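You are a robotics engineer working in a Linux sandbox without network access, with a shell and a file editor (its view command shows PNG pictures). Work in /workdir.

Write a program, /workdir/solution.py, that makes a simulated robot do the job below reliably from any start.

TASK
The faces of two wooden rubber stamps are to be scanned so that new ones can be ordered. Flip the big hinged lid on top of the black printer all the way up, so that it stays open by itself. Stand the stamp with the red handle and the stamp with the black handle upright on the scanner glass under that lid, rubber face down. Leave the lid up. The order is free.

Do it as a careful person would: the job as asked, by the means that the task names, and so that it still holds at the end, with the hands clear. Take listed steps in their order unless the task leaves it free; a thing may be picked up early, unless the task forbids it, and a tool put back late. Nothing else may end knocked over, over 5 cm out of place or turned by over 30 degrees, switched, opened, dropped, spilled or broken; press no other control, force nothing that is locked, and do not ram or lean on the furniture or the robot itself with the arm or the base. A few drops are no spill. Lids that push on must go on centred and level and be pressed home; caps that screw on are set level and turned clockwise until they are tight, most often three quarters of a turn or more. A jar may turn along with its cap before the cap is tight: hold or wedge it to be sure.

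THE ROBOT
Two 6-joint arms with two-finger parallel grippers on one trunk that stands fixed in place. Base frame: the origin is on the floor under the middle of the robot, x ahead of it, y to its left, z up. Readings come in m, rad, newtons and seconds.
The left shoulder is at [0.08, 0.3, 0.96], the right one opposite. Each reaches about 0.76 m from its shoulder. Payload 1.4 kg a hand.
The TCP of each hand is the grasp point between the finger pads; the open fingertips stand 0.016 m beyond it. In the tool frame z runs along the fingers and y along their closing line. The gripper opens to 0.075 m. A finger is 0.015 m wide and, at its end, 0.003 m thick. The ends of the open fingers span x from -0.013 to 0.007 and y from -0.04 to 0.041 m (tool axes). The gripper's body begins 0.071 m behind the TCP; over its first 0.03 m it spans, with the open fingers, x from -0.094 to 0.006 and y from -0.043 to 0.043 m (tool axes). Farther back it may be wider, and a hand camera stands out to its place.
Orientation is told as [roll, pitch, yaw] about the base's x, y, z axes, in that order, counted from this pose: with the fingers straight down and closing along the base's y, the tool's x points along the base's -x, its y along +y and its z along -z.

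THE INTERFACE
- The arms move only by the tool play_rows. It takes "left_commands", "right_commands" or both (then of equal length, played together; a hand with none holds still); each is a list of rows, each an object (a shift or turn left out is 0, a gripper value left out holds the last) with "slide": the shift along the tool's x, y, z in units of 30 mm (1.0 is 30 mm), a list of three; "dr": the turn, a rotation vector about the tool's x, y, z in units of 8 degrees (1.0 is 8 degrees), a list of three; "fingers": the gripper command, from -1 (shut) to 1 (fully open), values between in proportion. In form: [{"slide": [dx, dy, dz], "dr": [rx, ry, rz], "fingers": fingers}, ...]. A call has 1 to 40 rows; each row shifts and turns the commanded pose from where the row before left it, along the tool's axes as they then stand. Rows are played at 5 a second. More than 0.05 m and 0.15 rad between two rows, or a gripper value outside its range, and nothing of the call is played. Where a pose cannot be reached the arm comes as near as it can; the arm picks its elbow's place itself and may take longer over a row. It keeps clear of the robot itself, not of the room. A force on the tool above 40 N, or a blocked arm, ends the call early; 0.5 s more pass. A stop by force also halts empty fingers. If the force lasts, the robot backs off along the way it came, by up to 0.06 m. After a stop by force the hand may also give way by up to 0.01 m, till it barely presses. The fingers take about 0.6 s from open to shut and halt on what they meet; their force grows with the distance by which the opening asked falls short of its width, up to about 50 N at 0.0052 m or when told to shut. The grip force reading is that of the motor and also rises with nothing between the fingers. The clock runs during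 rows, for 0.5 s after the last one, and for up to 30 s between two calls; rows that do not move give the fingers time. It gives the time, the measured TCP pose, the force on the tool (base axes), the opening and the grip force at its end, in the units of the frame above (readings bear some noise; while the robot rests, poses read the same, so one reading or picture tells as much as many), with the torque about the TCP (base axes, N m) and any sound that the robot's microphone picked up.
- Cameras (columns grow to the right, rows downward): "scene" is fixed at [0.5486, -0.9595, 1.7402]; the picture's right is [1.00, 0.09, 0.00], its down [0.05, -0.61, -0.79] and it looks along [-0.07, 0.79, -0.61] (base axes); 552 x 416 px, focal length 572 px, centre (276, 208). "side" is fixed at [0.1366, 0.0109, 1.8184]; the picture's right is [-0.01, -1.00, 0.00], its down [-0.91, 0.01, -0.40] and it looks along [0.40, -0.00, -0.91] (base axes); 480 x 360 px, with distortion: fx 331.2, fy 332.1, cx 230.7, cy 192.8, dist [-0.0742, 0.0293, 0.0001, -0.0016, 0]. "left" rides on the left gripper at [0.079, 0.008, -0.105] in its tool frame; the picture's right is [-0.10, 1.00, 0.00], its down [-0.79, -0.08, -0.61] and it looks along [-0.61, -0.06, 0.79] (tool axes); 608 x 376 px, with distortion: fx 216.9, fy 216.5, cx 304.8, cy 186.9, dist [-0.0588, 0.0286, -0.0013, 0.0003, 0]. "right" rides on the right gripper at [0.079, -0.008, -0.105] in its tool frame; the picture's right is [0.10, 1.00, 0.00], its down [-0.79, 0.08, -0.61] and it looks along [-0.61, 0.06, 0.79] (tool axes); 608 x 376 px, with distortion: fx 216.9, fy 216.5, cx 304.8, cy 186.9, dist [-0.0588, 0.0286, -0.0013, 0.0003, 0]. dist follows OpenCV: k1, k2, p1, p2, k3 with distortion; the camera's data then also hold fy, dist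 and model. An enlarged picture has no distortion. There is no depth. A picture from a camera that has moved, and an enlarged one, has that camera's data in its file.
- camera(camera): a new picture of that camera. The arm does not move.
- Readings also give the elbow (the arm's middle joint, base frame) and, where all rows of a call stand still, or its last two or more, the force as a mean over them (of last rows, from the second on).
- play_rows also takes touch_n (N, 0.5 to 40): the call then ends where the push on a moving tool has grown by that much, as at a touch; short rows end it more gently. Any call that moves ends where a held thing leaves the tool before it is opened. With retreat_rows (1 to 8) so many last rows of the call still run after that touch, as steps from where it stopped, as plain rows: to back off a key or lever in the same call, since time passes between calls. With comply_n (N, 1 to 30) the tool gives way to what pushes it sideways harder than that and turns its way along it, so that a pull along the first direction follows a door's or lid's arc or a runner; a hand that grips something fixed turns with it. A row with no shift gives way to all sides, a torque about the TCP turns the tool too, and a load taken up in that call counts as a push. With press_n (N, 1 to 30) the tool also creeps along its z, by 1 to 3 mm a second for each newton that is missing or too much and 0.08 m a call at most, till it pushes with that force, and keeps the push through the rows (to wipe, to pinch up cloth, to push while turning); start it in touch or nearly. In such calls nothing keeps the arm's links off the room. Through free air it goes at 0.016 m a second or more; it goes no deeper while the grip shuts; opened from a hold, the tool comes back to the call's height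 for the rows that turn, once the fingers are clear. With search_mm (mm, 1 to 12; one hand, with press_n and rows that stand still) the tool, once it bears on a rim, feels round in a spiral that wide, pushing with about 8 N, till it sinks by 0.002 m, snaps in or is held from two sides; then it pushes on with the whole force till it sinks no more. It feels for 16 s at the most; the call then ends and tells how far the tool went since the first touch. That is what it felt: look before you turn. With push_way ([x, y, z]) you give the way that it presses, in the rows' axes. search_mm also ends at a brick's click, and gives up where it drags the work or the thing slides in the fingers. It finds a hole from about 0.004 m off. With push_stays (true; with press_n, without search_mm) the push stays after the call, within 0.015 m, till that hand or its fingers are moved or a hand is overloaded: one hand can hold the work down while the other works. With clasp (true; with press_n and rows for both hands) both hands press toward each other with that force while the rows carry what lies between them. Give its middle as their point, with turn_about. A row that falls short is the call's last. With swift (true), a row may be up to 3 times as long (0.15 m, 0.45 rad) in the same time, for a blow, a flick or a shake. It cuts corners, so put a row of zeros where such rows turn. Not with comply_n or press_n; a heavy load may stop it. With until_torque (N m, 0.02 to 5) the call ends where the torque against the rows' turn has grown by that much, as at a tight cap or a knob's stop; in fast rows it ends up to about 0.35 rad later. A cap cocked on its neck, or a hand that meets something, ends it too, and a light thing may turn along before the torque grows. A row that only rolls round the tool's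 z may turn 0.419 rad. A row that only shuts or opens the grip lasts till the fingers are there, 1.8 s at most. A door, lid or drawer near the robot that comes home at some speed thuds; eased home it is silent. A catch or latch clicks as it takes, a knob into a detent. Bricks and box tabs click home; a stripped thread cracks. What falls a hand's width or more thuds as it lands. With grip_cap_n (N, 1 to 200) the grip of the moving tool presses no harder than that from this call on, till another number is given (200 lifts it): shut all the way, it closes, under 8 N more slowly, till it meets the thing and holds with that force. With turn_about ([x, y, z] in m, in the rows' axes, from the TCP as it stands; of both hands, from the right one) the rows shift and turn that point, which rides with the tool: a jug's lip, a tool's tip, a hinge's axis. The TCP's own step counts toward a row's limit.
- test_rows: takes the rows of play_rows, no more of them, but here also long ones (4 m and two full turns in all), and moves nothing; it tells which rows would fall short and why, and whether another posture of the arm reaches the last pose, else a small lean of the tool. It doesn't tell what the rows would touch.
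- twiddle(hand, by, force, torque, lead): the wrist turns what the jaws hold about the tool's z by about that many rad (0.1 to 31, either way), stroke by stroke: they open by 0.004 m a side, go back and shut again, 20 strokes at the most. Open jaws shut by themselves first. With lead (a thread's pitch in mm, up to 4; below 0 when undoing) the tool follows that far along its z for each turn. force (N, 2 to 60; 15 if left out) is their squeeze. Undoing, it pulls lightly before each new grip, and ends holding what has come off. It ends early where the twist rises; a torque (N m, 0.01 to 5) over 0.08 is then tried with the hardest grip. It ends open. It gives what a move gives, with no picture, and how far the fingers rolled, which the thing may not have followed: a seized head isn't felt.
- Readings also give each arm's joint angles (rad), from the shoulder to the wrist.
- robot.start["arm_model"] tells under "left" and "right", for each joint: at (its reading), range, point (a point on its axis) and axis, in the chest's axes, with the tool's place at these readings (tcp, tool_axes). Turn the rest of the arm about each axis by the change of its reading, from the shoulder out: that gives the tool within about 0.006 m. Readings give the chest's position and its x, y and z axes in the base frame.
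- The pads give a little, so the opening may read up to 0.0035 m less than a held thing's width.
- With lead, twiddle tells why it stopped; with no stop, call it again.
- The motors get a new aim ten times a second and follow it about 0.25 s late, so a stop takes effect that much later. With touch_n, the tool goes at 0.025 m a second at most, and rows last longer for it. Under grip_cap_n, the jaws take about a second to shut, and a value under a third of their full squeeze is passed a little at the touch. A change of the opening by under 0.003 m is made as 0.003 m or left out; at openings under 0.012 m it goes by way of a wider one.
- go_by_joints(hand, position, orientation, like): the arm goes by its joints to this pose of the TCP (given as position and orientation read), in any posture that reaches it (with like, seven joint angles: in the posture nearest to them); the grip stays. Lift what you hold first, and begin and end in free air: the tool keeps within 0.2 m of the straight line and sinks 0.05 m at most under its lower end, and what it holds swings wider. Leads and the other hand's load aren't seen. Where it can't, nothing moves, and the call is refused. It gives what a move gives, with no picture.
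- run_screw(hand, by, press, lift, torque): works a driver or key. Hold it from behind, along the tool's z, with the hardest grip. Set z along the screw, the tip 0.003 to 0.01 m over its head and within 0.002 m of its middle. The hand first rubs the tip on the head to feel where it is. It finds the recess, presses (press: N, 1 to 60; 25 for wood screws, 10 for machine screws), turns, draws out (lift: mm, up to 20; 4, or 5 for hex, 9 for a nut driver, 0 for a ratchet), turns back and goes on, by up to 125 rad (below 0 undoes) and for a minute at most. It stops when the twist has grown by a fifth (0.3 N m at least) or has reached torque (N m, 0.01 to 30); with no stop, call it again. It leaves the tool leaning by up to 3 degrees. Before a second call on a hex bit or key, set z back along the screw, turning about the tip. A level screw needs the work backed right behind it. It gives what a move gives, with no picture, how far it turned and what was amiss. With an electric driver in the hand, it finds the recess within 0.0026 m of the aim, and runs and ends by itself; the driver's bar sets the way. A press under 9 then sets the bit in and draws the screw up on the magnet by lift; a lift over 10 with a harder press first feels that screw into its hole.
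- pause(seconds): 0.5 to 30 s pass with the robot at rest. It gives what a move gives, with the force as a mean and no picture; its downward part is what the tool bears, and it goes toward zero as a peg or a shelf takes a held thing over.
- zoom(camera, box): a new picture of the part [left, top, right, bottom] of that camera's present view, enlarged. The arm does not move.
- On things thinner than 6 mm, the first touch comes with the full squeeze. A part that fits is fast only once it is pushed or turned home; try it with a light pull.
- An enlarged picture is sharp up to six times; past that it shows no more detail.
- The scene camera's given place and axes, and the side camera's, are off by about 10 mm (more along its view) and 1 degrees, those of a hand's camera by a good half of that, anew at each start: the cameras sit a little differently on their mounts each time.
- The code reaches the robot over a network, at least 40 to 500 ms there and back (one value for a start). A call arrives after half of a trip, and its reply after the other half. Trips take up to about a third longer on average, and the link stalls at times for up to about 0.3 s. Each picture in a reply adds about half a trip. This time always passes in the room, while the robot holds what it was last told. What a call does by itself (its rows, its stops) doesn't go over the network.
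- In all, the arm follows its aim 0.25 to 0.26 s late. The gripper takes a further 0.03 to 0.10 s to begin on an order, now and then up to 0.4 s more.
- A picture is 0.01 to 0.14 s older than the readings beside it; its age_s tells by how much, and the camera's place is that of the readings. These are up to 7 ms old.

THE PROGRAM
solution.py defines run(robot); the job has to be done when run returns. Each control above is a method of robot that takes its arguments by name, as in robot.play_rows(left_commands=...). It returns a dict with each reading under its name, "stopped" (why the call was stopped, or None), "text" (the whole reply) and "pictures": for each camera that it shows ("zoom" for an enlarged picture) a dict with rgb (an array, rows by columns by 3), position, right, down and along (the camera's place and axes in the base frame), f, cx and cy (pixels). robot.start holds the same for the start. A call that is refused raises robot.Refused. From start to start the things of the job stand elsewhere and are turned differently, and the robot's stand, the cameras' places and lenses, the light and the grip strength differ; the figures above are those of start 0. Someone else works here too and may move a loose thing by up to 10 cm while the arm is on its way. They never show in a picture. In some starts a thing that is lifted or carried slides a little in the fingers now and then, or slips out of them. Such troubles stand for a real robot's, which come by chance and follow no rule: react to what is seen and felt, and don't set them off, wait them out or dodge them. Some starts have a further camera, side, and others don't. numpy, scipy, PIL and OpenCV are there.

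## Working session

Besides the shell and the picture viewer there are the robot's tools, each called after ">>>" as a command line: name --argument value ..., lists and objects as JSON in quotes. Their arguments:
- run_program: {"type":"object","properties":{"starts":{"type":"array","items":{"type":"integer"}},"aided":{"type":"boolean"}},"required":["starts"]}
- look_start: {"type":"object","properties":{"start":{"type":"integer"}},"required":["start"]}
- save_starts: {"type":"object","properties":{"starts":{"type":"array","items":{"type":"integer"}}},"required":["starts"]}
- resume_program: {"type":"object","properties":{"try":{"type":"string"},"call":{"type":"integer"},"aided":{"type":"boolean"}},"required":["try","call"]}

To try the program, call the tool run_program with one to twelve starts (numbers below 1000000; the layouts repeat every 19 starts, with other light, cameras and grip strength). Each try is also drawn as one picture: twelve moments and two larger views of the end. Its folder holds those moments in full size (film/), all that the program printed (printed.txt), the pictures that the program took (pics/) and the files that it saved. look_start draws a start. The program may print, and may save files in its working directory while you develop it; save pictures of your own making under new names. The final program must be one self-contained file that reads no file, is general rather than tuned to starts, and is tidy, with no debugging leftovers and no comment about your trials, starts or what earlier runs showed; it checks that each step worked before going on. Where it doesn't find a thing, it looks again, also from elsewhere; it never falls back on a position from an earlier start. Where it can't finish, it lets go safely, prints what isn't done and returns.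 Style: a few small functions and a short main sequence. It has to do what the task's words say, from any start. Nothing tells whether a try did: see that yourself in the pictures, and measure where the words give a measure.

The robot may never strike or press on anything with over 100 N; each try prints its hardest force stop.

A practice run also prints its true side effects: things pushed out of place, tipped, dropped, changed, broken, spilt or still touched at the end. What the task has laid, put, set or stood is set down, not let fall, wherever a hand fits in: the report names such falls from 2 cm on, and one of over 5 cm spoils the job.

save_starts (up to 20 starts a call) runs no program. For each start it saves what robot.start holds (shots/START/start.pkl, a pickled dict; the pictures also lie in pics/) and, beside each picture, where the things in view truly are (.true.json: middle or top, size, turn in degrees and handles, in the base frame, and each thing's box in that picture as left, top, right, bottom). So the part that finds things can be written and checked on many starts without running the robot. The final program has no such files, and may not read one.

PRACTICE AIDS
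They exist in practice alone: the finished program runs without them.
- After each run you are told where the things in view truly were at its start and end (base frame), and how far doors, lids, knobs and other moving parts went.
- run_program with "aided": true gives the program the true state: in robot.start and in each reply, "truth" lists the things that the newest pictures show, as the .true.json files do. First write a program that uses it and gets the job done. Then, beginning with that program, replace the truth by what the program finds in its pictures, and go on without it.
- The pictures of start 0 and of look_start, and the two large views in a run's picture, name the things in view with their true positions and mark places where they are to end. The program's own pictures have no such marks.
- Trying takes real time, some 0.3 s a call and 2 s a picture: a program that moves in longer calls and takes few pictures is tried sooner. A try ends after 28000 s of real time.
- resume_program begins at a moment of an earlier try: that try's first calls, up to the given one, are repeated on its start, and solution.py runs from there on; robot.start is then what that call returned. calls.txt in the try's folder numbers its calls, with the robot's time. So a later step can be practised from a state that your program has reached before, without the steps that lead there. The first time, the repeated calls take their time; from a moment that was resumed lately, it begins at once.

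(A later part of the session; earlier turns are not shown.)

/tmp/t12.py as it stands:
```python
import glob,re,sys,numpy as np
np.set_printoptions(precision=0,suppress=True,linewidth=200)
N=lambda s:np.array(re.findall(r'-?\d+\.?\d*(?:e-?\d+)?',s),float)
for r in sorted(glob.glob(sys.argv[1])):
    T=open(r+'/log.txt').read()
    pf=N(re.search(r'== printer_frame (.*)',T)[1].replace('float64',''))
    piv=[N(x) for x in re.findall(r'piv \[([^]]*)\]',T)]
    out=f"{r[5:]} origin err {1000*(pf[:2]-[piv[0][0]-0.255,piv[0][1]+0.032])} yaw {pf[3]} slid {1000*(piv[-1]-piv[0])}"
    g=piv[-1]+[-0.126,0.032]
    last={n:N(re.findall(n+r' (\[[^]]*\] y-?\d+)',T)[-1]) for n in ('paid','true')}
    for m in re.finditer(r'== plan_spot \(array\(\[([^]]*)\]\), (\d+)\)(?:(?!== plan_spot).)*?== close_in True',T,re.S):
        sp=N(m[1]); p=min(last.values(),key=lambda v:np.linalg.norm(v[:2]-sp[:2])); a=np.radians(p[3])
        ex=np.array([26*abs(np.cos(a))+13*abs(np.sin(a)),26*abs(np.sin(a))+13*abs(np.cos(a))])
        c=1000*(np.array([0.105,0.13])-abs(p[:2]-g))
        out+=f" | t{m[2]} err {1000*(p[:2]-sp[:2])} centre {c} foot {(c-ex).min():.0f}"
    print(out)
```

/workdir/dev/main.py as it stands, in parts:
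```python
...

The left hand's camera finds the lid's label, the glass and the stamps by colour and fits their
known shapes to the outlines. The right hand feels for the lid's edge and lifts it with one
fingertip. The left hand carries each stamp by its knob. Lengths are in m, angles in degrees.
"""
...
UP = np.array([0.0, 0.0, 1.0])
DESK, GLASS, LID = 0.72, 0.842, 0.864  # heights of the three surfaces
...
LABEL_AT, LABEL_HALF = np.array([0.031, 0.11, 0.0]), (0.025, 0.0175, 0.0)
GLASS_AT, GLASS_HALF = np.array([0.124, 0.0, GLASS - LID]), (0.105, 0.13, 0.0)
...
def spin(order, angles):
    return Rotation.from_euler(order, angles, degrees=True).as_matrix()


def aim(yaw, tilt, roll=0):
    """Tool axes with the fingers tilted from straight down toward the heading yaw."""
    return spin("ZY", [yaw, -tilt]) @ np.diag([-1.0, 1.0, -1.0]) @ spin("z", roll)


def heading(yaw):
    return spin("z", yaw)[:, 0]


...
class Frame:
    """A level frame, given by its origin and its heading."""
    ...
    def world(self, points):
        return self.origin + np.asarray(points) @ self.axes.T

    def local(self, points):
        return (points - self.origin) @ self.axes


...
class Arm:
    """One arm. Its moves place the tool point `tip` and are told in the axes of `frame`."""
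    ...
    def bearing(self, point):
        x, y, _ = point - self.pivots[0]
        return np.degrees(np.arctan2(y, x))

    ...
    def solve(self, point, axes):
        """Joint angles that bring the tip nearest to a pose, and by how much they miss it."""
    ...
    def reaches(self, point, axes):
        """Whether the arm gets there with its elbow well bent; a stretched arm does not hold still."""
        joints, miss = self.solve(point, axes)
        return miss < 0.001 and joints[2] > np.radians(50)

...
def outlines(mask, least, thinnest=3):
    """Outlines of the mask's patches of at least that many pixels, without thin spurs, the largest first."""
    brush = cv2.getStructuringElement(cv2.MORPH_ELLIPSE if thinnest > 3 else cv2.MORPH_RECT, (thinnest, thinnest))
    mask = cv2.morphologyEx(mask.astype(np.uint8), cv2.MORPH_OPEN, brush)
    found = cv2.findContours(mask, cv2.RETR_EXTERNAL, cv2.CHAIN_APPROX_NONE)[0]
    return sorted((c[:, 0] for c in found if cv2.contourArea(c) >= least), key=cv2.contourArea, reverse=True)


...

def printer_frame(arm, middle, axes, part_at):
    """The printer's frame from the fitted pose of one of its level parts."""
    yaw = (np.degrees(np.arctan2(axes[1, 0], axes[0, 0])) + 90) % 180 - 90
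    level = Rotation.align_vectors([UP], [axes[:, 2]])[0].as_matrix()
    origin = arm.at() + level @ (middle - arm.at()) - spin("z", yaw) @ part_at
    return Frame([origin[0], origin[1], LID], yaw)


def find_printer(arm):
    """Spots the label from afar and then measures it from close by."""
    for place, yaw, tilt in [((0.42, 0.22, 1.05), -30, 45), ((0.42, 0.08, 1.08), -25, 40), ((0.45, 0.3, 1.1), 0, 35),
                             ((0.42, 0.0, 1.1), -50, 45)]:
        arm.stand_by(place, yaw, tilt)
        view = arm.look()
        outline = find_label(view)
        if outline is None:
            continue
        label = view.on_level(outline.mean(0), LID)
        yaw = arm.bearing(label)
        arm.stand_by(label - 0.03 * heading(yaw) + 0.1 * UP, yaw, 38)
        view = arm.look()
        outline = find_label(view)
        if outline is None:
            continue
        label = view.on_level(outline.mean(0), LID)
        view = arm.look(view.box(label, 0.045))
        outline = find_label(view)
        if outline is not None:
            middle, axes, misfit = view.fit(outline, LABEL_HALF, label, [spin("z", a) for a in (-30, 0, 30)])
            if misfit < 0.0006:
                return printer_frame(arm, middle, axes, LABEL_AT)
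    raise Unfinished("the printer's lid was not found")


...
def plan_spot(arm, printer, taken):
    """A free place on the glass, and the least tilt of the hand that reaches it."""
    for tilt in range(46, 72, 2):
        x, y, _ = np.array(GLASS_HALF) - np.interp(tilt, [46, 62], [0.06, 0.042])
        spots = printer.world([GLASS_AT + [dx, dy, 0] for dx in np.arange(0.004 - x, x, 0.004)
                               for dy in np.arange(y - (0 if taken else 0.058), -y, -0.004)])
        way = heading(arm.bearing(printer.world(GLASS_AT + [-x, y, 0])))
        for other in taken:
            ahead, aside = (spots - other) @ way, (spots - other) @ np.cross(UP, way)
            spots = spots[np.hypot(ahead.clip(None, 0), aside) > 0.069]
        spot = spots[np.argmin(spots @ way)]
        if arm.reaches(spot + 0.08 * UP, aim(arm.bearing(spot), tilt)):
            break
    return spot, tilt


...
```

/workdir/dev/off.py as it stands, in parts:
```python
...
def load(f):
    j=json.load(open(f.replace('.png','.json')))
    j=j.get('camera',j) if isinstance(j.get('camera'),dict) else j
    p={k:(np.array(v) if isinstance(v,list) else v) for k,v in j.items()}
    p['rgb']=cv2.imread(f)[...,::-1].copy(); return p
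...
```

```bash
cd /workdir && cat dev/off.py | head -40; python3 -c "
import json
print(json.dumps(json.load(open('shots/0/pics/000_scene.true.json')),indent=0)[:2500].replace('\n',' '))"; python3 /tmp/t12.py 'runs/028_*'
```

```text
import json, glob, pickle, sys, os
exec(open('dev/main.py').read())
np.set_printoptions(precision=4, suppress=True, linewidth=220)
def load(f):
    j=json.load(open(f.replace('.png','.json')))
    j=j.get('camera',j) if isinstance(j.get('camera'),dict) else j
    p={k:(np.array(v) if isinstance(v,list) else v) for k,v in j.items()}
    p['rgb']=cv2.imread(f)[...,::-1].copy(); return p
def overlay(p,shift=np.zeros(3)):
    v=View(p,shift); im=(255*(p['rgb']/255)**0.7).astype(np.uint8)
    for m,c in ((v.wood,(0,255,0)),(v.red,(255,0,255))):
        cv2.drawContours(im,[o[:,None] for o in outlines(m,30)],-1,c,1)
    return im
def sheet(ims,cols,w=400,out='/tmp/m.png'):
    ims=[cv2.resize(np.ascontiguousarray(i[::-1,::-1]),(w,w*376//608),interpolation=cv2.INTER_AREA) for i in ims]
    while len(ims)%cols: ims.append(ims[0]*0)
    cv2.imwrite(out,np.vstack([np.hstack(ims[i:i+cols]) for i in range(0,len(ims),cols)])[...,::-1])
{ "time_s": 0.0, "things": [ { "name": "scanner lid", "centre": [ 0.664, -0.07, 0.855 ], "handles": [ [ 0.541, -0.072, 0.855 ] ], "moves": "turns", "axis": [ 0.0, 1.0, 0.0 ], "pivot": [ 0.789, -0.102, 0.862 ], "now": -0.0, "shut_open": [ 0.0, 88.0 ], "box": [ 302, 230, 431, 339 ] }, { "name": "paid stamp", "centre": [ 0.396, 0.277, 0.754 ], "size": [ 0.052, 0.026, 0.068 ], "yaw": -145.0, "tilt": 0, "foot_top_z": [ 0.72, 0.788 ], "box": [ 250, 198, 271, 224 ] }, { "name": "scanner glass", "top": [ 0.663, -0.07, 0.842 ], "size": [ 0.26, 0.21 ], "yaw": -90.0 }, { "name": "true copy stamp", "centre": [ 0.481, 0.225, 0.754 ],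 "size": [ 0.052, 0.026, 0.068 ], "yaw": -118.0, "tilt": 0, "foot_top_z": [ 0.72, 0.788 ], "box": [ 280, 212, 298, 239 ] }, { "name": "printer power key", "centre": [ 0.561, -0.254, 0.864 ], "handles": [ [ 0.561, -0.254, 0.865 ] ], "moves": "slides", "axis": [ 0.0, 0.0, -1.0 ], "now": -0.0, "shut_open": [ 0.0, 0.002 ], "box": [ 308, 338, 316, 346 ] }, { "name": "printer copy key", "centre": [ 0.587, -0.254, 0.864 ], "handles": [ [ 0.587, -0.254, 0.865 ] ], "moves": "slides", "axis": [ 0.0, 0.0, -1.0 ], "now": -0.0, "shut_open": [ 0.0, 0.002 ], "box": [ 322, 339, 330, 347 ] }, { "name": "printer test page key", "centre": [ 0.613, -0.254, 0.864 ], "handles": [ [ 0.613, -0.254, 0.865 ] ], "moves": "slides", "axis": [ 0.0, 0.0, -1.0 ], "now": -0.0, "shut_open": [ 0.0, 0.002 ], "box": [ 335, 340, 344, 348 ] }, { "name": "handwritten note", "centre": [ 0.545, -0.404, 0.75 ], "corners": [ [ 0.464, -0.338, 0.75 ], [ 0.452, -0.452, 0.75 ], [ 0.626, -0.471, 0.75 ], [ 0.638, -0.356, 0.75 ] ], "top_z": 0.751, "own_corners": [ [ 0.452, -0.452, 0.75 ], [ 0.626, -0.471, 0.75 ], [ 0.638, -0.356, 0.75 ], [ 0.464, -0.338, 0.75 ] ], "lies_open": 1.0, "box": [ 256, 411, 282, 416 ] }, { "name": "printer head cleaning key", "centre": [ 0.639, -0.254, 0.864 ], "handles": [ [ 0.639, -0.254, 0.865 ] ], "moves": "slides", "axis": [ 0.0, 0.0, -1.0 ], "now": -0.0, "shut_open": [ 0.0, 0.002 ], "box": [ 349, 342, 357, 349 ] }, { "name": "printer output flap", "centre": [ 0.535, -0.102, 0.787 ], "handles": [ [ 0.529, -0.102, 0.8 ] ], "moves": "turns", "axis": [ 0.0, -1.0, 0.0 ], "pivot": [ 0.536, -0.102, 0.766 ], "now": 0.0, "shut_open": [ 0.0, 88.0 ], "box": [ 297, 264, 307, 353 ] }, { "name": "paper slip", "centre": [ 0.424, -0.095, 0.72 ], "corners": [ [ 0.434, -0.044, 0.72 ], [ 0.375, -0.109, 0.72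 ], [ 0.415, -0.145, 0.72 ], [ 0.474, -0.08, 0.72 ] ], "top_z": 0.721, 
028_start50 origin err [10. -2.] yaw -0.0 slid [9. 0.] | t48 err [0. 4.] centre [ 58. 114.] foot 30 | t48 err [-2.  3.] centre [96. 57.] foot 29
028_start57 origin err [6. 1.] yaw -0.3 slid [7. 0.] | t54 err [ 6. -2.] centre [ 56. 110.] foot 28 | t56 err [3. 0.] centre [87. 48.] foot 20
028_start58 origin err [7. 3.] yaw 0.1 slid [8. 0.] | t58 err [1. 2.] centre [ 45. 100.] foot 30 | t60 err [-1.  0.] centre [77. 41.] foot 13
028_start59 origin err [ 2. -6.] yaw -2.2 slid [10.  0.] | t70 err [10.  6.] centre [ 44. 102.] foot 15 | t70 err [9. 5.] centre [85. 47.] foot 32
028_start60 origin err [ 4. -4.] yaw -1.3 slid [7. 0.] | t60 err [4. 5.] centre [ 45. 103.] foot 17 | t60 err [1. 4.] centre [83. 47.] foot 20
028_start61 origin err [ 5. -3.] yaw -1.4 slid [9. 0.] | t70 err [8. 1.] centre [ 45. 103.] foot 17 | t70 err [ 4. -4.] centre [83. 51.] foot 24
028_start62 origin err [17.  5.] yaw 0.2 slid [8. 0.] | t64 err [-14.   1.] centre [36. 94.] foot 13 | t66 err [-8. -0.] centre [82. 37.] foot 10
028_start63 origin err [12. -1.] yaw 1.6 slid [10. -1.] | t54 err [7. 8.] centre [59. 99.] foot 34 | t56 err [ 5. 11.] centre [89. 35.] foot 20
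028_start64 origin err [ 9. -5.] yaw 0.7 slid [9. 0.] | t54 err [ 8. 13.] centre [ 58. 100.] foot 42 | t56 err [ 6. 10.] centre [89. 43.] foot 17
028_start65 origin err [ 7. -6.] yaw -1.1 slid [9. 1.] | t70 err [11.  3.] centre [ 50. 105.] foot 28 | t70 err [8. 4.] centre [88. 47.] foot 27
028_start66 origin err [-3. -9.] yaw -4.8 slid [10.  0.] | t62 err [ 5. 15.] centre [36. 99.] foot 11 | t68 err [ 9. 10.] centre [88. 50.] foot 25
028_start67 origin err [6. 1.] yaw -1.3 slid [10.  0.] | t62 err [-2. -7.] centre [ 36. 107.] foot 16 | t64 err [-0. -2.] centre [79. 45.] foot 17
```

```bash
cd /workdir && cat > /tmp/t16.py <<'EOF'
exec(open('dev/off.py').read())
class R: pass
def mk(margins, far):
    def plan_spot(arm, printer, taken):
        for tilt in range(46, 72, 2):
            mx, my = margins(tilt)
            x, y = GLASS_HALF[0]-mx, GLASS_HALF[1]-my
            spots = printer.world([GLASS_AT + [dx, dy, 0] for dx in np.arange(far - x, x, 0.004)
                                   for dy in np.arange(y - (0 if taken else 0.058), -y, -0.004)])
            way = heading(arm.bearing(printer.world(GLASS_AT + [-x, y, 0])))
            for other in taken:
                ahead, aside = (spots - other) @ way, (spots - other) @ np.cross(UP, way)
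                spots = spots[np.hypot(ahead.clip(None, 0), aside) > 0.069]
            spot = spots[np.argmin(spots @ way)]
            if arm.reaches(spot + 0.08 * UP, aim(arm.bearing(spot), tilt)):
                break
        return spot, tilt
    return plan_spot
V={'now':mk(lambda t:(np.interp(t,[46,62],[0.06,0.042]),)*2,0.004),
   'b':mk(lambda t:(np.interp(t,[46,62,68],[0.06,0.052,0.042]),)*2,0.004),
   'c':mk(lambda t:(np.interp(t,[46,62],[0.06,0.044]),np.interp(t,[46,64,70],[0.062,0.054,0.044])),0.004),
   'd':mk(lambda t:(np.interp(t,[46,60,70],[0.06,0.05,0.042]),)*2,0.004),
   }
for s in range(19):
    r=R(); r.start=pickle.load(open(f'shots/{s}/start.pkl','rb')); arm=Arm(r,'left')
    T={t['name']:t for t in json.load(open(f'shots/{s}/pics/000_scene.true.json'))['things']}
    piv=T['scanner lid']['pivot']; pr=Frame([piv[0]-0.255+0.006,piv[1]+0.032,LID],0)
    out=f"{s:2d} {pr.origin[:2]}"
    for k,f in V.items():
        a,ta=f(arm,pr,[]); b,tb=f(arm,pr,[a])
        c=lambda p:(1000*(np.array(GLASS_HALF)-abs(pr.local(p)-GLASS_AT))[:2]).round().astype(int)
        el=lambda p,t:np.degrees(arm.solve(p+0.08*UP,aim(arm.bearing(p),t))[0][2])
        out+=f" | {k} {ta}{c(a)} {tb}{c(b)} el{min(el(a,ta),el(b,tb)):.0f}"
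    print(out)
EOF
python3 /tmp/t16.py
```

```text
 0 [ 0.54 -0.07] | now 54[ 55 109] 54[95 51] el50 | b 54[ 60 114] 56[99 55] el50 | c 54[ 56 116] 56[94 58] el51 | d 54[ 58 112] 56[97 53] el52
 1 [ 0.54 -0.12] | now 58[ 50 105] 60[84 44] el50 | b 62[ 56 110] 62[96 52] el53 | c 60[ 50 114] 60[90 56] el51 | d 60[ 54 108] 60[94 50] el50
 2 [ 0.59 -0.12] | now 70[ 46 100] 70[86 42] el49 | b 70[ 46 100] 70[86 42] el49 | c 70[ 48 102] 70[88 44] el47 | d 70[ 46 100] 70[86 42] el49
 3 [ 0.54 -0.12] | now 58[ 50 105] 60[84 44] el50 | b 62[ 56 110] 62[96 52] el53 | c 60[ 50 114] 60[90 56] el51 | d 60[ 54 108] 60[94 50] el50
 4 [ 0.59 -0.12] | now 70[ 46 100] 70[86 42] el49 | b 70[ 46 100] 70[86 42] el49 | c 70[ 48 102] 70[88 44] el47 | d 70[ 46 100] 70[86 42] el49
 5 [ 0.59 -0.07] | now 62[ 46 100] 64[86 42] el52 | b 64[ 53 107] 66[85 45] el52 | c 64[ 48 112] 66[80 51] el53 | d 64[ 51 105] 66[89 45] el53
 6 [ 0.54 -0.07] | now 54[ 55 109] 54[95 51] el50 | b 56[ 59 113] 56[99 55] el52 | c 54[ 56 116] 56[94 58] el51 | d 54[ 58 112] 56[97 53] el52
 7 [ 0.54 -0.07] | now 54[ 55 109] 54[95 51] el50 | b 54[ 60 114] 56[99 55] el50 | c 54[ 56 116] 56[94 58] el51 | d 54[ 58 112] 56[97 53] el52
 8 [ 0.59 -0.12] | now 70[ 46 100] 70[86 42] el49 | b 70[ 46 100] 70[86 42] el49 | c 70[ 48 102] 70[88 44] el47 | d 70[ 46 100] 70[86 42] el49
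 9 [ 0.59 -0.07] | now 62[ 46 100] 64[86 42] el52 | b 64[ 53 107] 66[85 45] el52 | c 64[ 48 112] 66[80 51] el53 | d 64[ 51 105] 66[89 45] el53
10 [ 0.59 -0.07] | now 62[ 46 100] 64[86 42] el52 | b 64[ 53 107] 66[85 45] el52 | c 64[ 48 112] 66[80 51] el53 | d 64[ 51 105] 66[89 45] el53
11 [ 0.54 -0.07] | now 54[ 55 109] 54[95 51] el50 | b 54[ 60 114] 56[99 55] el50 | c 54[ 56 116] 56[94 58] el51 | d 54[ 58 112] 56[97 53] el52
12 [ 0.49 -0.07] | now 46[ 64 118] 48[98 58] el52 | b 46[ 64 118] 48[103  59] el52 | c 46[ 64 120] 48[102  61] el51 | d 46[ 64 118] 48[103  59] el52
13 [ 0.54 -0.12] | now 58[ 50 105] 60[84 44] el50 | b 62[ 56 110] 62[96 52] el53 | c 60[ 50 114] 60[90 56] el51 | d 60[ 54 108] 60[94 50] el50
14 [ 0.49 -0.02] | now 46[ 64 118] 46[104  60] el63 | b 46[ 64 118] 46[104  60] el63 | c 46[ 64 120] 46[104  62] el62 | d 46[ 64 118] 46[104  60] el63
15 [ 0.54 -0.12] | now 58[ 50 105] 60[84 44] el50 | b 62[ 56 110] 62[96 52] el53 | c 60[ 50 114] 60[90 56] el51 | d 60[ 54 108] 60[94 50] el50
16 [ 0.54 -0.07] | now 54[ 55 109] 54[95 51] el50 | b 54[ 60 114] 56[99 55] el50 | c 54[ 56 116] 56[94 58] el51 | d 54[ 58 112] 56[97 53] el52
17 [ 0.59 -0.02] | now 58[ 50 105] 60[88 44] el53 | b 60[ 57 111] 62[96 52] el52 | c 58[ 52 115] 62[92 55] el52 | d 58[ 55 109] 62[92 48] el52
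18 [ 0.59 -0.07] | now 62[ 46 100] 64[86 42] el52 | b 64[ 53 107] 66[85 45] el52 | c 64[ 48 112] 66[80 51] el53 | d 64[ 51 105] 66[89 45] el53
```

```bash
cd /workdir && python3 - <<'EOF'
s=open('dev/main.py').read()
def rep(a,b):
    global s
    assert s.count(a)==1,(a,s.count(a))
    s=s.replace(a,b)
rep('''The left hand's camera finds the lid's label, the glass and the stamps by colour and fits their
known shapes to the outlines. The right hand feels for the lid's edge and lifts it with one
fingertip. The left hand carries each stamp by its knob. Lengths are in m, angles in degrees.''',
'''The left hand's camera finds the lid's label and the stamps by colour and fits their known shapes
to the outlines. The right hand feels for the lid's edge and lifts it with one fingertip. The left
hand carries each stamp by its knob. Lengths are in m, angles in degrees.''')
rep('''def printer_frame(arm, middle, axes, part_at):
    """The printer's frame from the fitted pose of one of its level parts."""''',
'''def printer_frame(arm, middle, axes):
    """The printer's frame from the label's fitted pose, whose lean shows the error in the hand's own."""''')
rep('''spin("z", yaw) @ part_at''','''spin("z", yaw) @ LABEL_AT''')
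rep('''printer_frame(arm, middle, axes, LABEL_AT)''','''printer_frame(arm, middle, axes)''')
rep('''        x, y, _ = np.array(GLASS_HALF) - np.interp(tilt, [46, 62], [0.06, 0.042])
''','''        x = GLASS_HALF[0] - np.interp(tilt, [46, 62], [0.06, 0.044])
        y = GLASS_HALF[1] - np.interp(tilt, [46, 64, 70], [0.062, 0.054, 0.044])
''')
rep('''"""A free place on the glass, and the least tilt of the hand that reaches it."""''','''"""A free place on the glass, nearer its rim the farther off it is, and the least tilt of the hand that reaches it."""''')
open('dev/main.py','w').write(s)
EOF
cp dev/main.py dev/main_v7.py; cp dev/main.py solution.py; python3 -m pyflakes solution.py 2>&1 | head; python3 - <<'EOF'
import ast,re
src=open('/workdir/solution.py').read()
t=ast.parse(src)
names=[n.name for n in ast.walk(t) if isinstance(n,(ast.FunctionDef,ast.ClassDef))]
for n in t.body:
    if isinstance(n,ast.Assign):
        names+= [x.id for tt in n.targets for x in ast.walk(tt) if isinstance(x,ast.Name)]
print([n for n in names if len(re.findall(r'\b'+n+r'\b',src))<2])
print(max(len(l) for l in src.splitlines()))
EOF
```

```text
python3.13: No module named pyflakes
['run']
130
```

>>> run_program --starts '[2000,2001,2002,2003,2004,2005,2006,2007,2008,2009,2010,2011]'

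```text
start 2000: the program ran to its end; ended at 204 s after 174 calls; force stops 0; side effects: true copy stamp tipped; picture: runs/031_start2000/film.png
truly, at the start (base frame, m): scanner lid middle [0.714, -0.07, 0.855], turned to -0.0 degrees (shut 0.0, open 88.0); paid stamp middle [0.593, 0.191, 0.754], turned 108.0 degrees; scanner glass top [0.713, -0.07, 0.842], turned -90.0 degrees; true copy stamp middle [0.501, 0.214, 0.754], turned -96.0 degrees; printer power key middle [0.611, -0.254, 0.864], slid to -0.0 (shut 0.0, open 0.002); printer copy key middle [0.637, -0.254, 0.864], slid to -0.0 (shut 0.0, open 0.002); handwritten note middle [0.595, -0.404, 0.75], its own corners [[0.502, -0.452, 0.75], [0.676, -0.471, 0.75], [0.688, -0.356, 0.75], [0.514, -0.338, 0.75]], 100% lying open; printer test page key middle [0.663, -0.254, 0.864], slid to -0.0 (shut 0.0, open 0.002); paper slip middle [0.474, -0.095, 0.72], its own corners [[0.465, -0.145, 0.72], [0.524, -0.08, 0.72], [0.484, -0.044, 0.72], [0.425, -0.109, 0.72]], 100% lying open; printer output flap middle [0.585, -0.102, 0.787], turned to 0.0 degrees (shut 0.0, open 88.0); printer head cleaning key middle [0.689, -0.254, 0.864], slid to -0.0 (shut 0.0, open 0.002); usb lead middle [0.594, -0.543, 0.768]; paper cassette middle [0.659, -0.102, 0.734], slid to 0.0 (shut 0.0, open 0.165); calculator zero key middle [0.511, -0.637, 0.781], slid to -0.0 (shut 0.0, open 0.002); wad of copy paper middle [0.673, -0.102, 0.733], turned -90.0 degrees; calculator point key middle [0.53, -0.64, 0.781], slid to -0.0 (shut 0.0, open 0.002)
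truly, at the end (base frame, m): scanner lid middle [0.838, -0.069, 0.987], turned to 88.0 degrees (shut 0.0, open 88.0); paid stamp middle [0.705, 0.021, 0.876], turned 96.0 degrees; scanner glass top [0.723, -0.07, 0.842], turned -90.0 degrees; true copy stamp middle [0.71, -0.073, 0.855], turned -118.0 degrees; printer power key middle [0.621, -0.254, 0.864], slid to -0.0 (shut 0.0, open 0.002); printer copy key middle [0.647, -0.254, 0.864], slid to -0.0 (shut 0.0, open 0.002); printer test page key middle [0.673, -0.254, 0.864], slid to -0.0 (shut 0.0, open 0.002); handwritten note middle [0.595, -0.404, 0.75], its own corners [[0.502, -0.452, 0.75], [0.676, -0.47, 0.75], [0.688, -0.356, 0.75], [0.514, -0.338, 0.75]], 100% lying open; printer head cleaning key middle [0.699, -0.254, 0.864], slid to -0.0 (shut 0.0, open 0.002); paper slip middle [0.474, -0.095, 0.72], its own corners [[0.465, -0.145, 0.72], [0.524, -0.08, 0.72], [0.484, -0.044, 0.72], [0.425, -0.109, 0.72]], 100% lying open; printer output flap middle [0.595, -0.102, 0.787], turned to 0.0 degrees (shut 0.0, open 88.0); usb lead middle [0.594, -0.543, 0.768]; calculator zero key middle [0.511, -0.637, 0.781], slid to -0.0 (shut 0.0, open 0.002); calculator point key middle [0.53, -0.64, 0.781], slid to -0.0 (shut 0.0, open 0.002); power strip switch middle [0.717, -0.426, 0.783], turned to 12.0 degrees (shut -12.0, open 12.0); calculator double zero key middle [0.507, -0.657, 0.781], slid to -0.0 (shut 0.0, open 0.002)
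truly, parts that move: scanner lid turns from 0 (shut) to 88 (open) degrees: -0 at the start, -0 to 88 on the way, 88 at the end; printer power key slides from 0 (shut) to 2 (open) mm: -0 at the start, -0 to -0 on the way, -0 at the end; printer copy key slides from 0 (shut) to 2 (open) mm: -0 at the start, -0 to -0 on the way, -0 at the end; printer test page key slides from 0 (shut) to 2 (open) mm: -0 at the start, -0 to -0 on the way, -0 at the end; printer output flap turns from 0 (shut) to 88 (open) degrees: 0 at the start, 0 to 0 on the way, 0 at the end; printer head cleaning key slides from 0 (shut) to 2 (open) mm: -0 at the start, -0 to -0 on the way, -0 at the end; paper cassette slides from 0 (shut) to 165 (open) mm: 0 at the start, 0 to 0 on the way, 0 at the end; calculator zero key slides from 0 (shut) to 2 (open) mm: -0 at the start, -0 to -0 on the way, -0 at the end
Not done: not standing on the glass: the stamp with the black handle

start 2001: the program ran to its end; ended at 191 s after 153 calls; force stops 0; side effects: none; picture: runs/031_start2001/film.png
truly, at the start (base frame, m): scanner lid middle [0.664, -0.07, 0.855], turned to -0.0 degrees (shut 0.0, open 88.0); paid stamp middle [0.502, 0.243, 0.754], turned 14.0 degrees; scanner glass top [0.663, -0.07, 0.842], turned -90.0 degrees; true copy stamp middle [0.412, 0.216, 0.754], turned -128.0 degrees; printer power key middle [0.561, -0.254, 0.864], slid to -0.0 (shut 0.0, open 0.002); printer copy key middle [0.587, -0.254, 0.864], slid to -0.0 (shut 0.0, open 0.002); printer test page key middle [0.613, -0.254, 0.864], slid to -0.0 (shut 0.0, open 0.002); handwritten note middle [0.545, -0.404, 0.75], its own corners [[0.452, -0.452, 0.75], [0.626, -0.471, 0.75],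 [0.638, -0.356, 0.75], [0.464, -0.338, 0.75]], 100% lying open; printer head cleaning key middle [0.639, -0.254, 0.864], slid to -0.0 (shut 0.0, open 0.002); printer output flap middle [0.535, -0.102, 0.787], turned to 0.0 degrees (shut 0.0, open 88.0); paper slip middle [0.424, -0.095, 0.72], its own corners [[0.415, -0.145, 0.72], [0.474, -0.08, 0.72], [0.434, -0.044, 0.72], [0.375, -0.109, 0.72]], 100% lying open; usb lead middle [0.544, -0.543, 0.768]; power strip switch middle [0.667, -0.431, 0.783], turned to 12.0 degrees (shut -12.0, open 12.0); paper cassette middle [0.609, -0.102, 0.734], slid to 0.0 (shut 0.0, open 0.165); wad of copy paper middle [0.623, -0.102, 0.733], turned -90.0 degrees; printer plug middle [0.711, -0.421, 0.784], turned 12.0 degrees
truly, at the end (base frame, m): scanner lid middle [0.788, -0.069, 0.987], turned to 88.0 degrees (shut 0.0, open 88.0); paid stamp middle [0.661, 0.012, 0.876], turned -2.0 degrees; scanner glass top [0.673, -0.07, 0.842], turned -90.0 degrees; true copy stamp middle [0.619, -0.048, 0.876], turned -124.0 degrees; printer power key middle [0.571, -0.254, 0.864], slid to -0.0 (shut 0.0, open 0.002); printer copy key middle [0.597, -0.254, 0.864], slid to -0.0 (shut 0.0, open 0.002); printer test page key middle [0.623, -0.254, 0.864], slid to -0.0 (shut 0.0, open 0.002); handwritten note middle [0.545, -0.404, 0.75], its own corners [[0.452, -0.452, 0.75], [0.626, -0.47, 0.75], [0.638, -0.356, 0.75], [0.464, -0.338, 0.75]], 100% lying open; printer head cleaning key middle [0.649, -0.254, 0.864], slid to -0.0 (shut 0.0, open 0.002); printer output flap middle [0.545, -0.102, 0.787], turned to 0.0 degrees (shut 0.0, open 88.0); paper slip middle [0.424, -0.095, 0.72], its own corners [[0.415, -0.145, 0.72],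 [0.474, -0.08, 0.72], [0.434, -0.044, 0.72], [0.375, -0.109, 0.72]], 100% lying open; usb lead middle [0.544, -0.543, 0.768]; power strip switch middle [0.667, -0.425, 0.783], turned to 12.0 degrees (shut -12.0, open 12.0); calculator zero key middle [0.461, -0.637, 0.781], slid to -0.0 (shut 0.0, open 0.002); calculator point key middle [0.48, -0.64, 0.781], slid to -0.0 (shut 0.0, open 0.002); printer plug middle [0.712, -0.418, 0.784], turned 9.0 degrees
truly, parts that move: scanner lid turns from 0 (shut) to 88 (open) degrees: -0 at the start, -0 to 88 on the way, 88 at the end; printer power key slides from 0 (shut) to 2 (open) mm: -0 at the start, -0 to -0 on the way, -0 at the end; printer copy key slides from 0 (shut) to 2 (open) mm: -0 at the start, -0 to -0 on the way, -0 at the end; printer test page key slides from 0 (shut) to 2 (open) mm: -0 at the start, -0 to -0 on the way, -0 at the end; printer head cleaning key slides from 0 (shut) to 2 (open) mm: -0 at the start, -0 to -0 on the way, -0 at the end; printer output flap turns from 0 (shut) to 88 (open) degrees: 0 at the start, 0 to 0 on the way, 0 at the end; power strip switch turns from -12 (shut) to 12 (open) degrees: 12 at the start, 12 to 12 on the way, 12 at the end; paper cassette slides from 0 (shut) to 165 (open) mm: 0 at the start, 0 to 0 on the way, 0 at the end

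start 2002: the program ran to its end; ended at 248 s after 160 calls; force stops 0; side effects: none; picture: runs/031_start2002/film.png
truly, at the start (base frame, m): scanner lid middle [0.664, -0.07, 0.855], turned to -0.0 degrees (shut 0.0, open 88.0); paid stamp middle [0.505, 0.155, 0.754], turned 93.0 degrees; scanner glass top [0.663, -0.07, 0.842], turned -90.0 degrees; true copy stamp middle [0.428, 0.283, 0.754], turned 63.0 degrees; printer power key middle [0.561, -0.254, 0.864], slid to -0.0 (shut 0.0, open 0.002); printer copy key middle [0.587, -0.254, 0.864], slid to -0.0 (shut 0.0, open 0.002); printer test page key middle [0.613, -0.254, 0.864], slid to -0.0 (shut 0.0, open 0.002); handwritten note middle [0.545, -0.404, 0.75], its own corners [[0.452, -0.452, 0.75], [0.626, -0.471, 0.75], [0.638, -0.356, 0.75], [0.464, -0.338, 0.75]], 100% lying open; printer head cleaning key middle [0.639, -0.254, 0.864], slid to -0.0 (shut 0.0, open 0.002); printer output flap middle [0.535, -0.102, 0.787], turned to 0.0 degrees (shut 0.0, open 88.0); paper slip middle [0.424, -0.095, 0.72], its own corners [[0.415, -0.145, 0.72], [0.474, -0.08, 0.72], [0.434, -0.044, 0.72], [0.375, -0.109, 0.72]], 100% lying open; usb lead middle [0.544, -0.543, 0.768]; power strip switch middle [0.667, -0.431, 0.783], turned to 12.0 degrees (shut -12.0, open 12.0); paper cassette middle [0.609, -0.102, 0.734], slid to 0.0 (shut 0.0, open 0.165); wad of copy paper middle [0.623, -0.102, 0.733], turned -90.0 degrees; printer plug middle [0.711, -0.421, 0.784], turned 12.0 degrees
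truly, at the end (base frame, m): scanner lid middle [0.788, -0.069, 0.987], turned to 88.0 degrees (shut 0.0, open 88.0); paid stamp middle [0.619, -0.051, 0.876], turned 79.0 degrees; scanner glass top [0.673, -0.069, 0.842], turned -90.0 degrees; true copy stamp middle [0.656, 0.007, 0.876], turned 38.0 degrees; printer power key middle [0.571, -0.253, 0.864], slid to -0.0 (shut 0.0, open 0.002); printer copy key middle [0.597, -0.253, 0.864], slid to -0.0 (shut 0.0, open 0.002); printer test page key middle [0.623, -0.253, 0.864], slid to -0.0 (shut 0.0, open 0.002); printer head cleaning key middle [0.649, -0.253, 0.864], slid to -0.0 (shut 0.0, open 0.002); handwritten note middle [0.545, -0.404, 0.75], its own corners [[0.452, -0.452, 0.75], [0.626, -0.47, 0.75], [0.638, -0.356, 0.75], [0.464, -0.338, 0.75]], 100% lying open; printer output flap middle [0.545, -0.101, 0.787], turned to 0.0 degrees (shut 0.0, open 88.0); usb lead middle [0.544, -0.543, 0.768]; paper slip middle [0.424, -0.095, 0.72], its own corners [[0.415, -0.145, 0.72], [0.474, -0.08, 0.72], [0.434, -0.044, 0.72], [0.375, -0.109, 0.72]], 100% lying open; power strip switch middle [0.667, -0.427, 0.783], turned to 12.0 degrees (shut -12.0, open 12.0); calculator zero key middle [0.461, -0.637, 0.781], slid to -0.0 (shut 0.0, open 0.002); calculator point key middle [0.48, -0.64, 0.781], slid to -0.0 (shut 0.0, open 0.002); printer plug middle [0.711, -0.419, 0.784], turned 10.0 degrees
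truly, parts that move: scanner lid turns from 0 (shut) to 88 (open) degrees: -0 at the start, -0 to 88 on the way, 88 at the end; printer power key slides from 0 (shut) to 2 (open) mm: -0 at the start, -0 to -0 on the way, -0 at the end; printer copy key slides from 0 (shut) to 2 (open) mm: -0 at the start, -0 to -0 on the way, -0 at the end; printer test page key slides from 0 (shut) to 2 (open) mm: -0 at the start, -0 to -0 on the way, -0 at the end; printer head cleaning key slides from 0 (shut) to 2 (open) mm: -0 at the start, -0 to -0 on the way, -0 at the end; printer output flap turns from 0 (shut) to 88 (open) degrees: 0 at the start, 0 to 0 on the way, 0 at the end; power strip switch turns from -12 (shut) to 12 (open) degrees: 12 at the start, 12 to 12 on the way, 12 at the end; paper cassette slides from 0 (shut) to 165 (open) mm: 0 at the start, 0 to 0 on the way, 0 at the end

start 2003: the program ran to its end; ended at 192 s after 150 calls; force stops 1, the hardest at 40 N; side effects: none; picture: runs/031_start2003/film.png
truly, at the start (base frame, m): scanner lid middle [0.714, -0.12, 0.855], turned to -0.0 degrees (shut 0.0, open 88.0); paid stamp middle [0.433, 0.215, 0.754], turned 44.0 degrees; scanner glass top [0.713, -0.12, 0.842], turned -90.0 degrees; true copy stamp middle [0.533, 0.302, 0.754], turned 100.0 degrees; printer power key middle [0.611, -0.304, 0.864], slid to -0.0 (shut 0.0, open 0.002); paper slip middle [0.474, -0.145, 0.72], its own corners [[0.465, -0.195, 0.72], [0.524, -0.13, 0.72], [0.484, -0.094, 0.72], [0.425, -0.159, 0.72]], 100% lying open; printer copy key middle [0.637, -0.304, 0.864], slid to -0.0 (shut 0.0, open 0.002); printer output flap middle [0.585, -0.152, 0.787], turned to 0.0 degrees (shut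 0.0, open 88.0); printer test page key middle [0.663, -0.304, 0.864], slid to -0.0 (shut 0.0, open 0.002); handwritten note middle [0.595, -0.454, 0.75], its own corners [[0.502, -0.502, 0.75], [0.676, -0.521, 0.75], [0.688, -0.406, 0.75], [0.514, -0.388, 0.75]], 100% lying open; printer head cleaning key middle [0.689, -0.304, 0.864], slid to -0.0 (shut 0.0, open 0.002); paper cassette middle [0.659, -0.152, 0.734], slid to 0.0 (shut 0.0, open 0.165); wad of copy paper middle [0.673, -0.152, 0.733], turned -90.0 degrees; usb lead middle [0.594, -0.593, 0.768]; power strip switch middle [0.717, -0.481, 0.783], turned to 12.0 degrees (shut -12.0, open 12.0); printer middle [0.731, -0.152, 0.794], turned -90.0 degrees
truly, at the end (base frame, m): scanner lid middle [0.834, -0.119, 0.987], turned to 88.0 degrees (shut 0.0, open 88.0); paid stamp middle [0.709, -0.034, 0.876], turned 18.0 degrees; scanner glass top [0.719, -0.121, 0.842], turned -89.0 degrees; true copy stamp middle [0.669, -0.093, 0.876], turned 67.0 degrees; printer power key middle [0.621, -0.307, 0.864], slid to -0.0 (shut 0.0, open 0.002); printer copy key middle [0.647, -0.307, 0.864], slid to -0.0 (shut 0.0, open 0.002); printer test page key middle [0.673, -0.306, 0.864], slid to -0.0 (shut 0.0, open 0.002); printer output flap middle [0.592, -0.156, 0.787], turned to 0.0 degrees (shut 0.0, open 88.0); paper slip middle [0.474, -0.145, 0.72], its own corners [[0.465, -0.195, 0.72], [0.524, -0.13, 0.72], [0.484, -0.094, 0.72], [0.425, -0.159, 0.72]], 100% lying open; printer head cleaning key middle [0.699, -0.306, 0.864], slid to -0.0 (shut 0.0, open 0.002); handwritten note middle [0.595, -0.454, 0.75], its own corners [[0.502, -0.502, 0.75], [0.676, -0.52, 0.75], [0.688, -0.406, 0.75], [0.514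, -0.388, 0.75]], 100% lying open; usb lead middle [0.594, -0.593, 0.768]; paper cassette middle [0.666, -0.154, 0.734], slid to 0.0 (shut 0.0, open 0.165); power strip switch middle [0.717, -0.476, 0.783], turned to 12.0 degrees (shut -12.0, open 12.0); wad of copy paper middle [0.68, -0.154, 0.733], turned -89.0 degrees; calculator zero key middle [0.511, -0.687, 0.781], slid to -0.0 (shut 0.0, open 0.002)
truly, parts that move: scanner lid turns from 0 (shut) to 88 (open) degrees: -0 at the start, -0 to 88 on the way, 88 at the end; printer power key slides from 0 (shut) to 2 (open) mm: -0 at the start, -0 to -0 on the way, -0 at the end; printer copy key slides from 0 (shut) to 2 (open) mm: -0 at the start, -0 to -0 on the way, -0 at the end; printer output flap turns from 0 (shut) to 88 (open) degrees: 0 at the start, 0 to 0 on the way, 0 at the end; printer test page key slides from 0 (shut) to 2 (open) mm: -0 at the start, -0 to -0 on the way, -0 at the end; printer head cleaning key slides from 0 (shut) to 2 (open) mm: -0 at the start, -0 to -0 on the way, -0 at the end; paper cassette slides from 0 (shut) to 165 (open) mm: 0 at the start, 0 to 0 on the way, 0 at the end; power strip switch turns from -12 (shut) to 12 (open) degrees: 12 at the start, 12 to 12 on the way, 12 at the end

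start 2004: the program ran to its end; ended at 260 s after 172 calls; force stops 1, the hardest at 40 N; side effects: none; picture: runs/031_start2004/film.png
truly, at the start (base frame, m): scanner lid middle [0.714, -0.07, 0.855], turned to -0.0 degrees (shut 0.0, open 88.0); paid stamp middle [0.463, 0.246, 0.754], turned -36.0 degrees; scanner glass top [0.713, -0.07, 0.842], turned -90.0 degrees; true copy stamp middle [0.582, 0.153, 0.754], turned -24.0 degrees; printer power key middle [0.611, -0.254, 0.864], slid to -0.0 (shut 0.0, open 0.002); printer copy key middle [0.637, -0.254, 0.864], slid to -0.0 (shut 0.0, open 0.002); handwritten note middle [0.595, -0.404, 0.75], its own corners [[0.502, -0.452, 0.75], [0.676, -0.471, 0.75], [0.688, -0.356, 0.75], [0.514, -0.338, 0.75]], 100% lying open; printer test page key middle [0.663, -0.254, 0.864], slid to -0.0 (shut 0.0, open 0.002); paper slip middle [0.474, -0.095, 0.72], its own corners [[0.465, -0.145, 0.72], [0.524, -0.08, 0.72], [0.484, -0.044, 0.72], [0.425, -0.109, 0.72]], 100% lying open; printer output flap middle [0.585, -0.102, 0.787], turned to 0.0 degrees (shut 0.0, open 88.0); printer head cleaning key middle [0.689, -0.254, 0.864], slid to -0.0 (shut 0.0, open 0.002); usb lead middle [0.594, -0.543, 0.768]; power strip switch middle [0.717, -0.431, 0.783], turned to 12.0 degrees (shut -12.0, open 12.0); paper cassette middle [0.659, -0.102, 0.734], slid to 0.0 (shut 0.0, open 0.165); calculator zero key middle [0.511, -0.637, 0.781], slid to -0.0 (shut 0.0, open 0.002); wad of copy paper middle [0.673, -0.102, 0.733], turned -90.0 degrees
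truly, at the end (base frame, m): scanner lid middle [0.834, -0.069, 0.987], turned to 88.0 degrees (shut 0.0, open 88.0); paid stamp middle [0.657, -0.053, 0.876], turned -60.0 degrees; scanner glass top [0.719, -0.072, 0.842], turned -89.0 degrees; true copy stamp middle [0.697, 0.001, 0.876], turned -34.0 degrees; printer power key middle [0.62, -0.258, 0.864], slid to -0.0 (shut 0.0, open 0.002); printer copy key middle [0.646, -0.257, 0.864], slid to -0.0 (shut 0.0, open 0.002); printer test page key middle [0.672, -0.257, 0.864], slid to -0.0 (shut 0.0, open 0.002); handwritten note middle [0.595, -0.404, 0.75], its own corners [[0.502, -0.452, 0.75], [0.676, -0.47, 0.75], [0.688, -0.356, 0.75], [0.514, -0.338, 0.75]], 100% lying open; printer head cleaning key middle [0.698, -0.256, 0.864], slid to -0.0 (shut 0.0, open 0.002); printer output flap middle [0.592, -0.106, 0.787], turned to 0.0 degrees (shut 0.0, open 88.0); paper slip middle [0.474, -0.095, 0.72], its own corners [[0.465, -0.145, 0.72], [0.524, -0.08, 0.72], [0.484, -0.044, 0.72], [0.425, -0.109, 0.72]], 100% lying open; usb lead middle [0.594, -0.543, 0.768]; calculator zero key middle [0.511, -0.637, 0.781], slid to -0.0 (shut 0.0, open 0.002); calculator point key middle [0.53, -0.64, 0.781], slid to -0.0 (shut 0.0, open 0.002); power strip switch middle [0.717, -0.426, 0.783], turned to 12.0 degrees (shut -12.0, open 12.0); calculator double zero key middle [0.507, -0.657, 0.781], slid to -0.0 (shut 0.0, open 0.002)
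truly, parts that move: scanner lid turns from 0 (shut) to 88 (open) degrees: -0 at the start, -0 to 88 on the way, 88 at the end; printer power key slides from 0 (shut) to 2 (open) mm: -0 at the start, -0 to -0 on the way, -0 at the end; printer copy key slides from 0 (shut) to 2 (open) mm: -0 at the start, -0 to -0 on the way, -0 at the end; printer test page key slides from 0 (shut) to 2 (open) mm: -0 at the start, -0 to -0 on the way, -0 at the end; printer output flap turns from 0 (shut) to 88 (open) degrees: 0 at the start, 0 to 0 on the way, 0 at the end; printer head cleaning key slides from 0 (shut) to 2 (open) mm: -0 at the start, -0 to -0 on the way, -0 at the end; power strip switch turns from -12 (shut) to 12 (open) degrees: 12 at the start, 12 to 12 on the way, 12 at the end; paper cassette slides from 0 (shut) to 165 (open) mm: 0 at the start, 0 to 0 on the way, 0 at the end

start 2005: the program ran to its end; ended at 199 s after 152 calls; force stops 0; side effects: none; picture: runs/031_start2005/film.png
truly, at the start (base frame, m): scanner lid middle [0.714, -0.07, 0.855], turned to -0.0 degrees (shut 0.0, open 88.0); paid stamp middle [0.598, 0.171, 0.754], turned 145.0 degrees; scanner glass top [0.713, -0.07, 0.842], turned -90.0 degrees; true copy stamp middle [0.486, 0.336, 0.754], turned -40.0 degrees; printer power key middle [0.611, -0.254, 0.864], slid to -0.0 (shut 0.0, open 0.002); printer copy key middle [0.637, -0.254, 0.864], slid to -0.0 (shut 0.0, open 0.002); handwritten note middle [0.595, -0.404, 0.75], its own corners [[0.502, -0.452, 0.75], [0.676, -0.471, 0.75], [0.688, -0.356, 0.75], [0.514, -0.338, 0.75]], 100% lying open; printer test page key middle [0.663, -0.254, 0.864], slid to -0.0 (shut 0.0, open 0.002);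 paper slip middle [0.474, -0.095, 0.72], its own corners [[0.465, -0.145, 0.72], [0.524, -0.08, 0.72], [0.484, -0.044, 0.72], [0.425, -0.109, 0.72]], 100% lying open; printer output flap middle [0.585, -0.102, 0.787], turned to 0.0 degrees (shut 0.0, open 88.0); printer head cleaning key middle [0.689, -0.254, 0.864], slid to -0.0 (shut 0.0, open 0.002); usb lead middle [0.594, -0.543, 0.768]; power strip switch middle [0.717, -0.431, 0.783], turned to 12.0 degrees (shut -12.0, open 12.0); paper cassette middle [0.659, -0.102, 0.734], slid to 0.0 (shut 0.0, open 0.165); calculator zero key middle [0.511, -0.637, 0.781], slid to -0.0 (shut 0.0, open 0.002); wad of copy paper middle [0.673, -0.102, 0.733], turned -90.0 degrees
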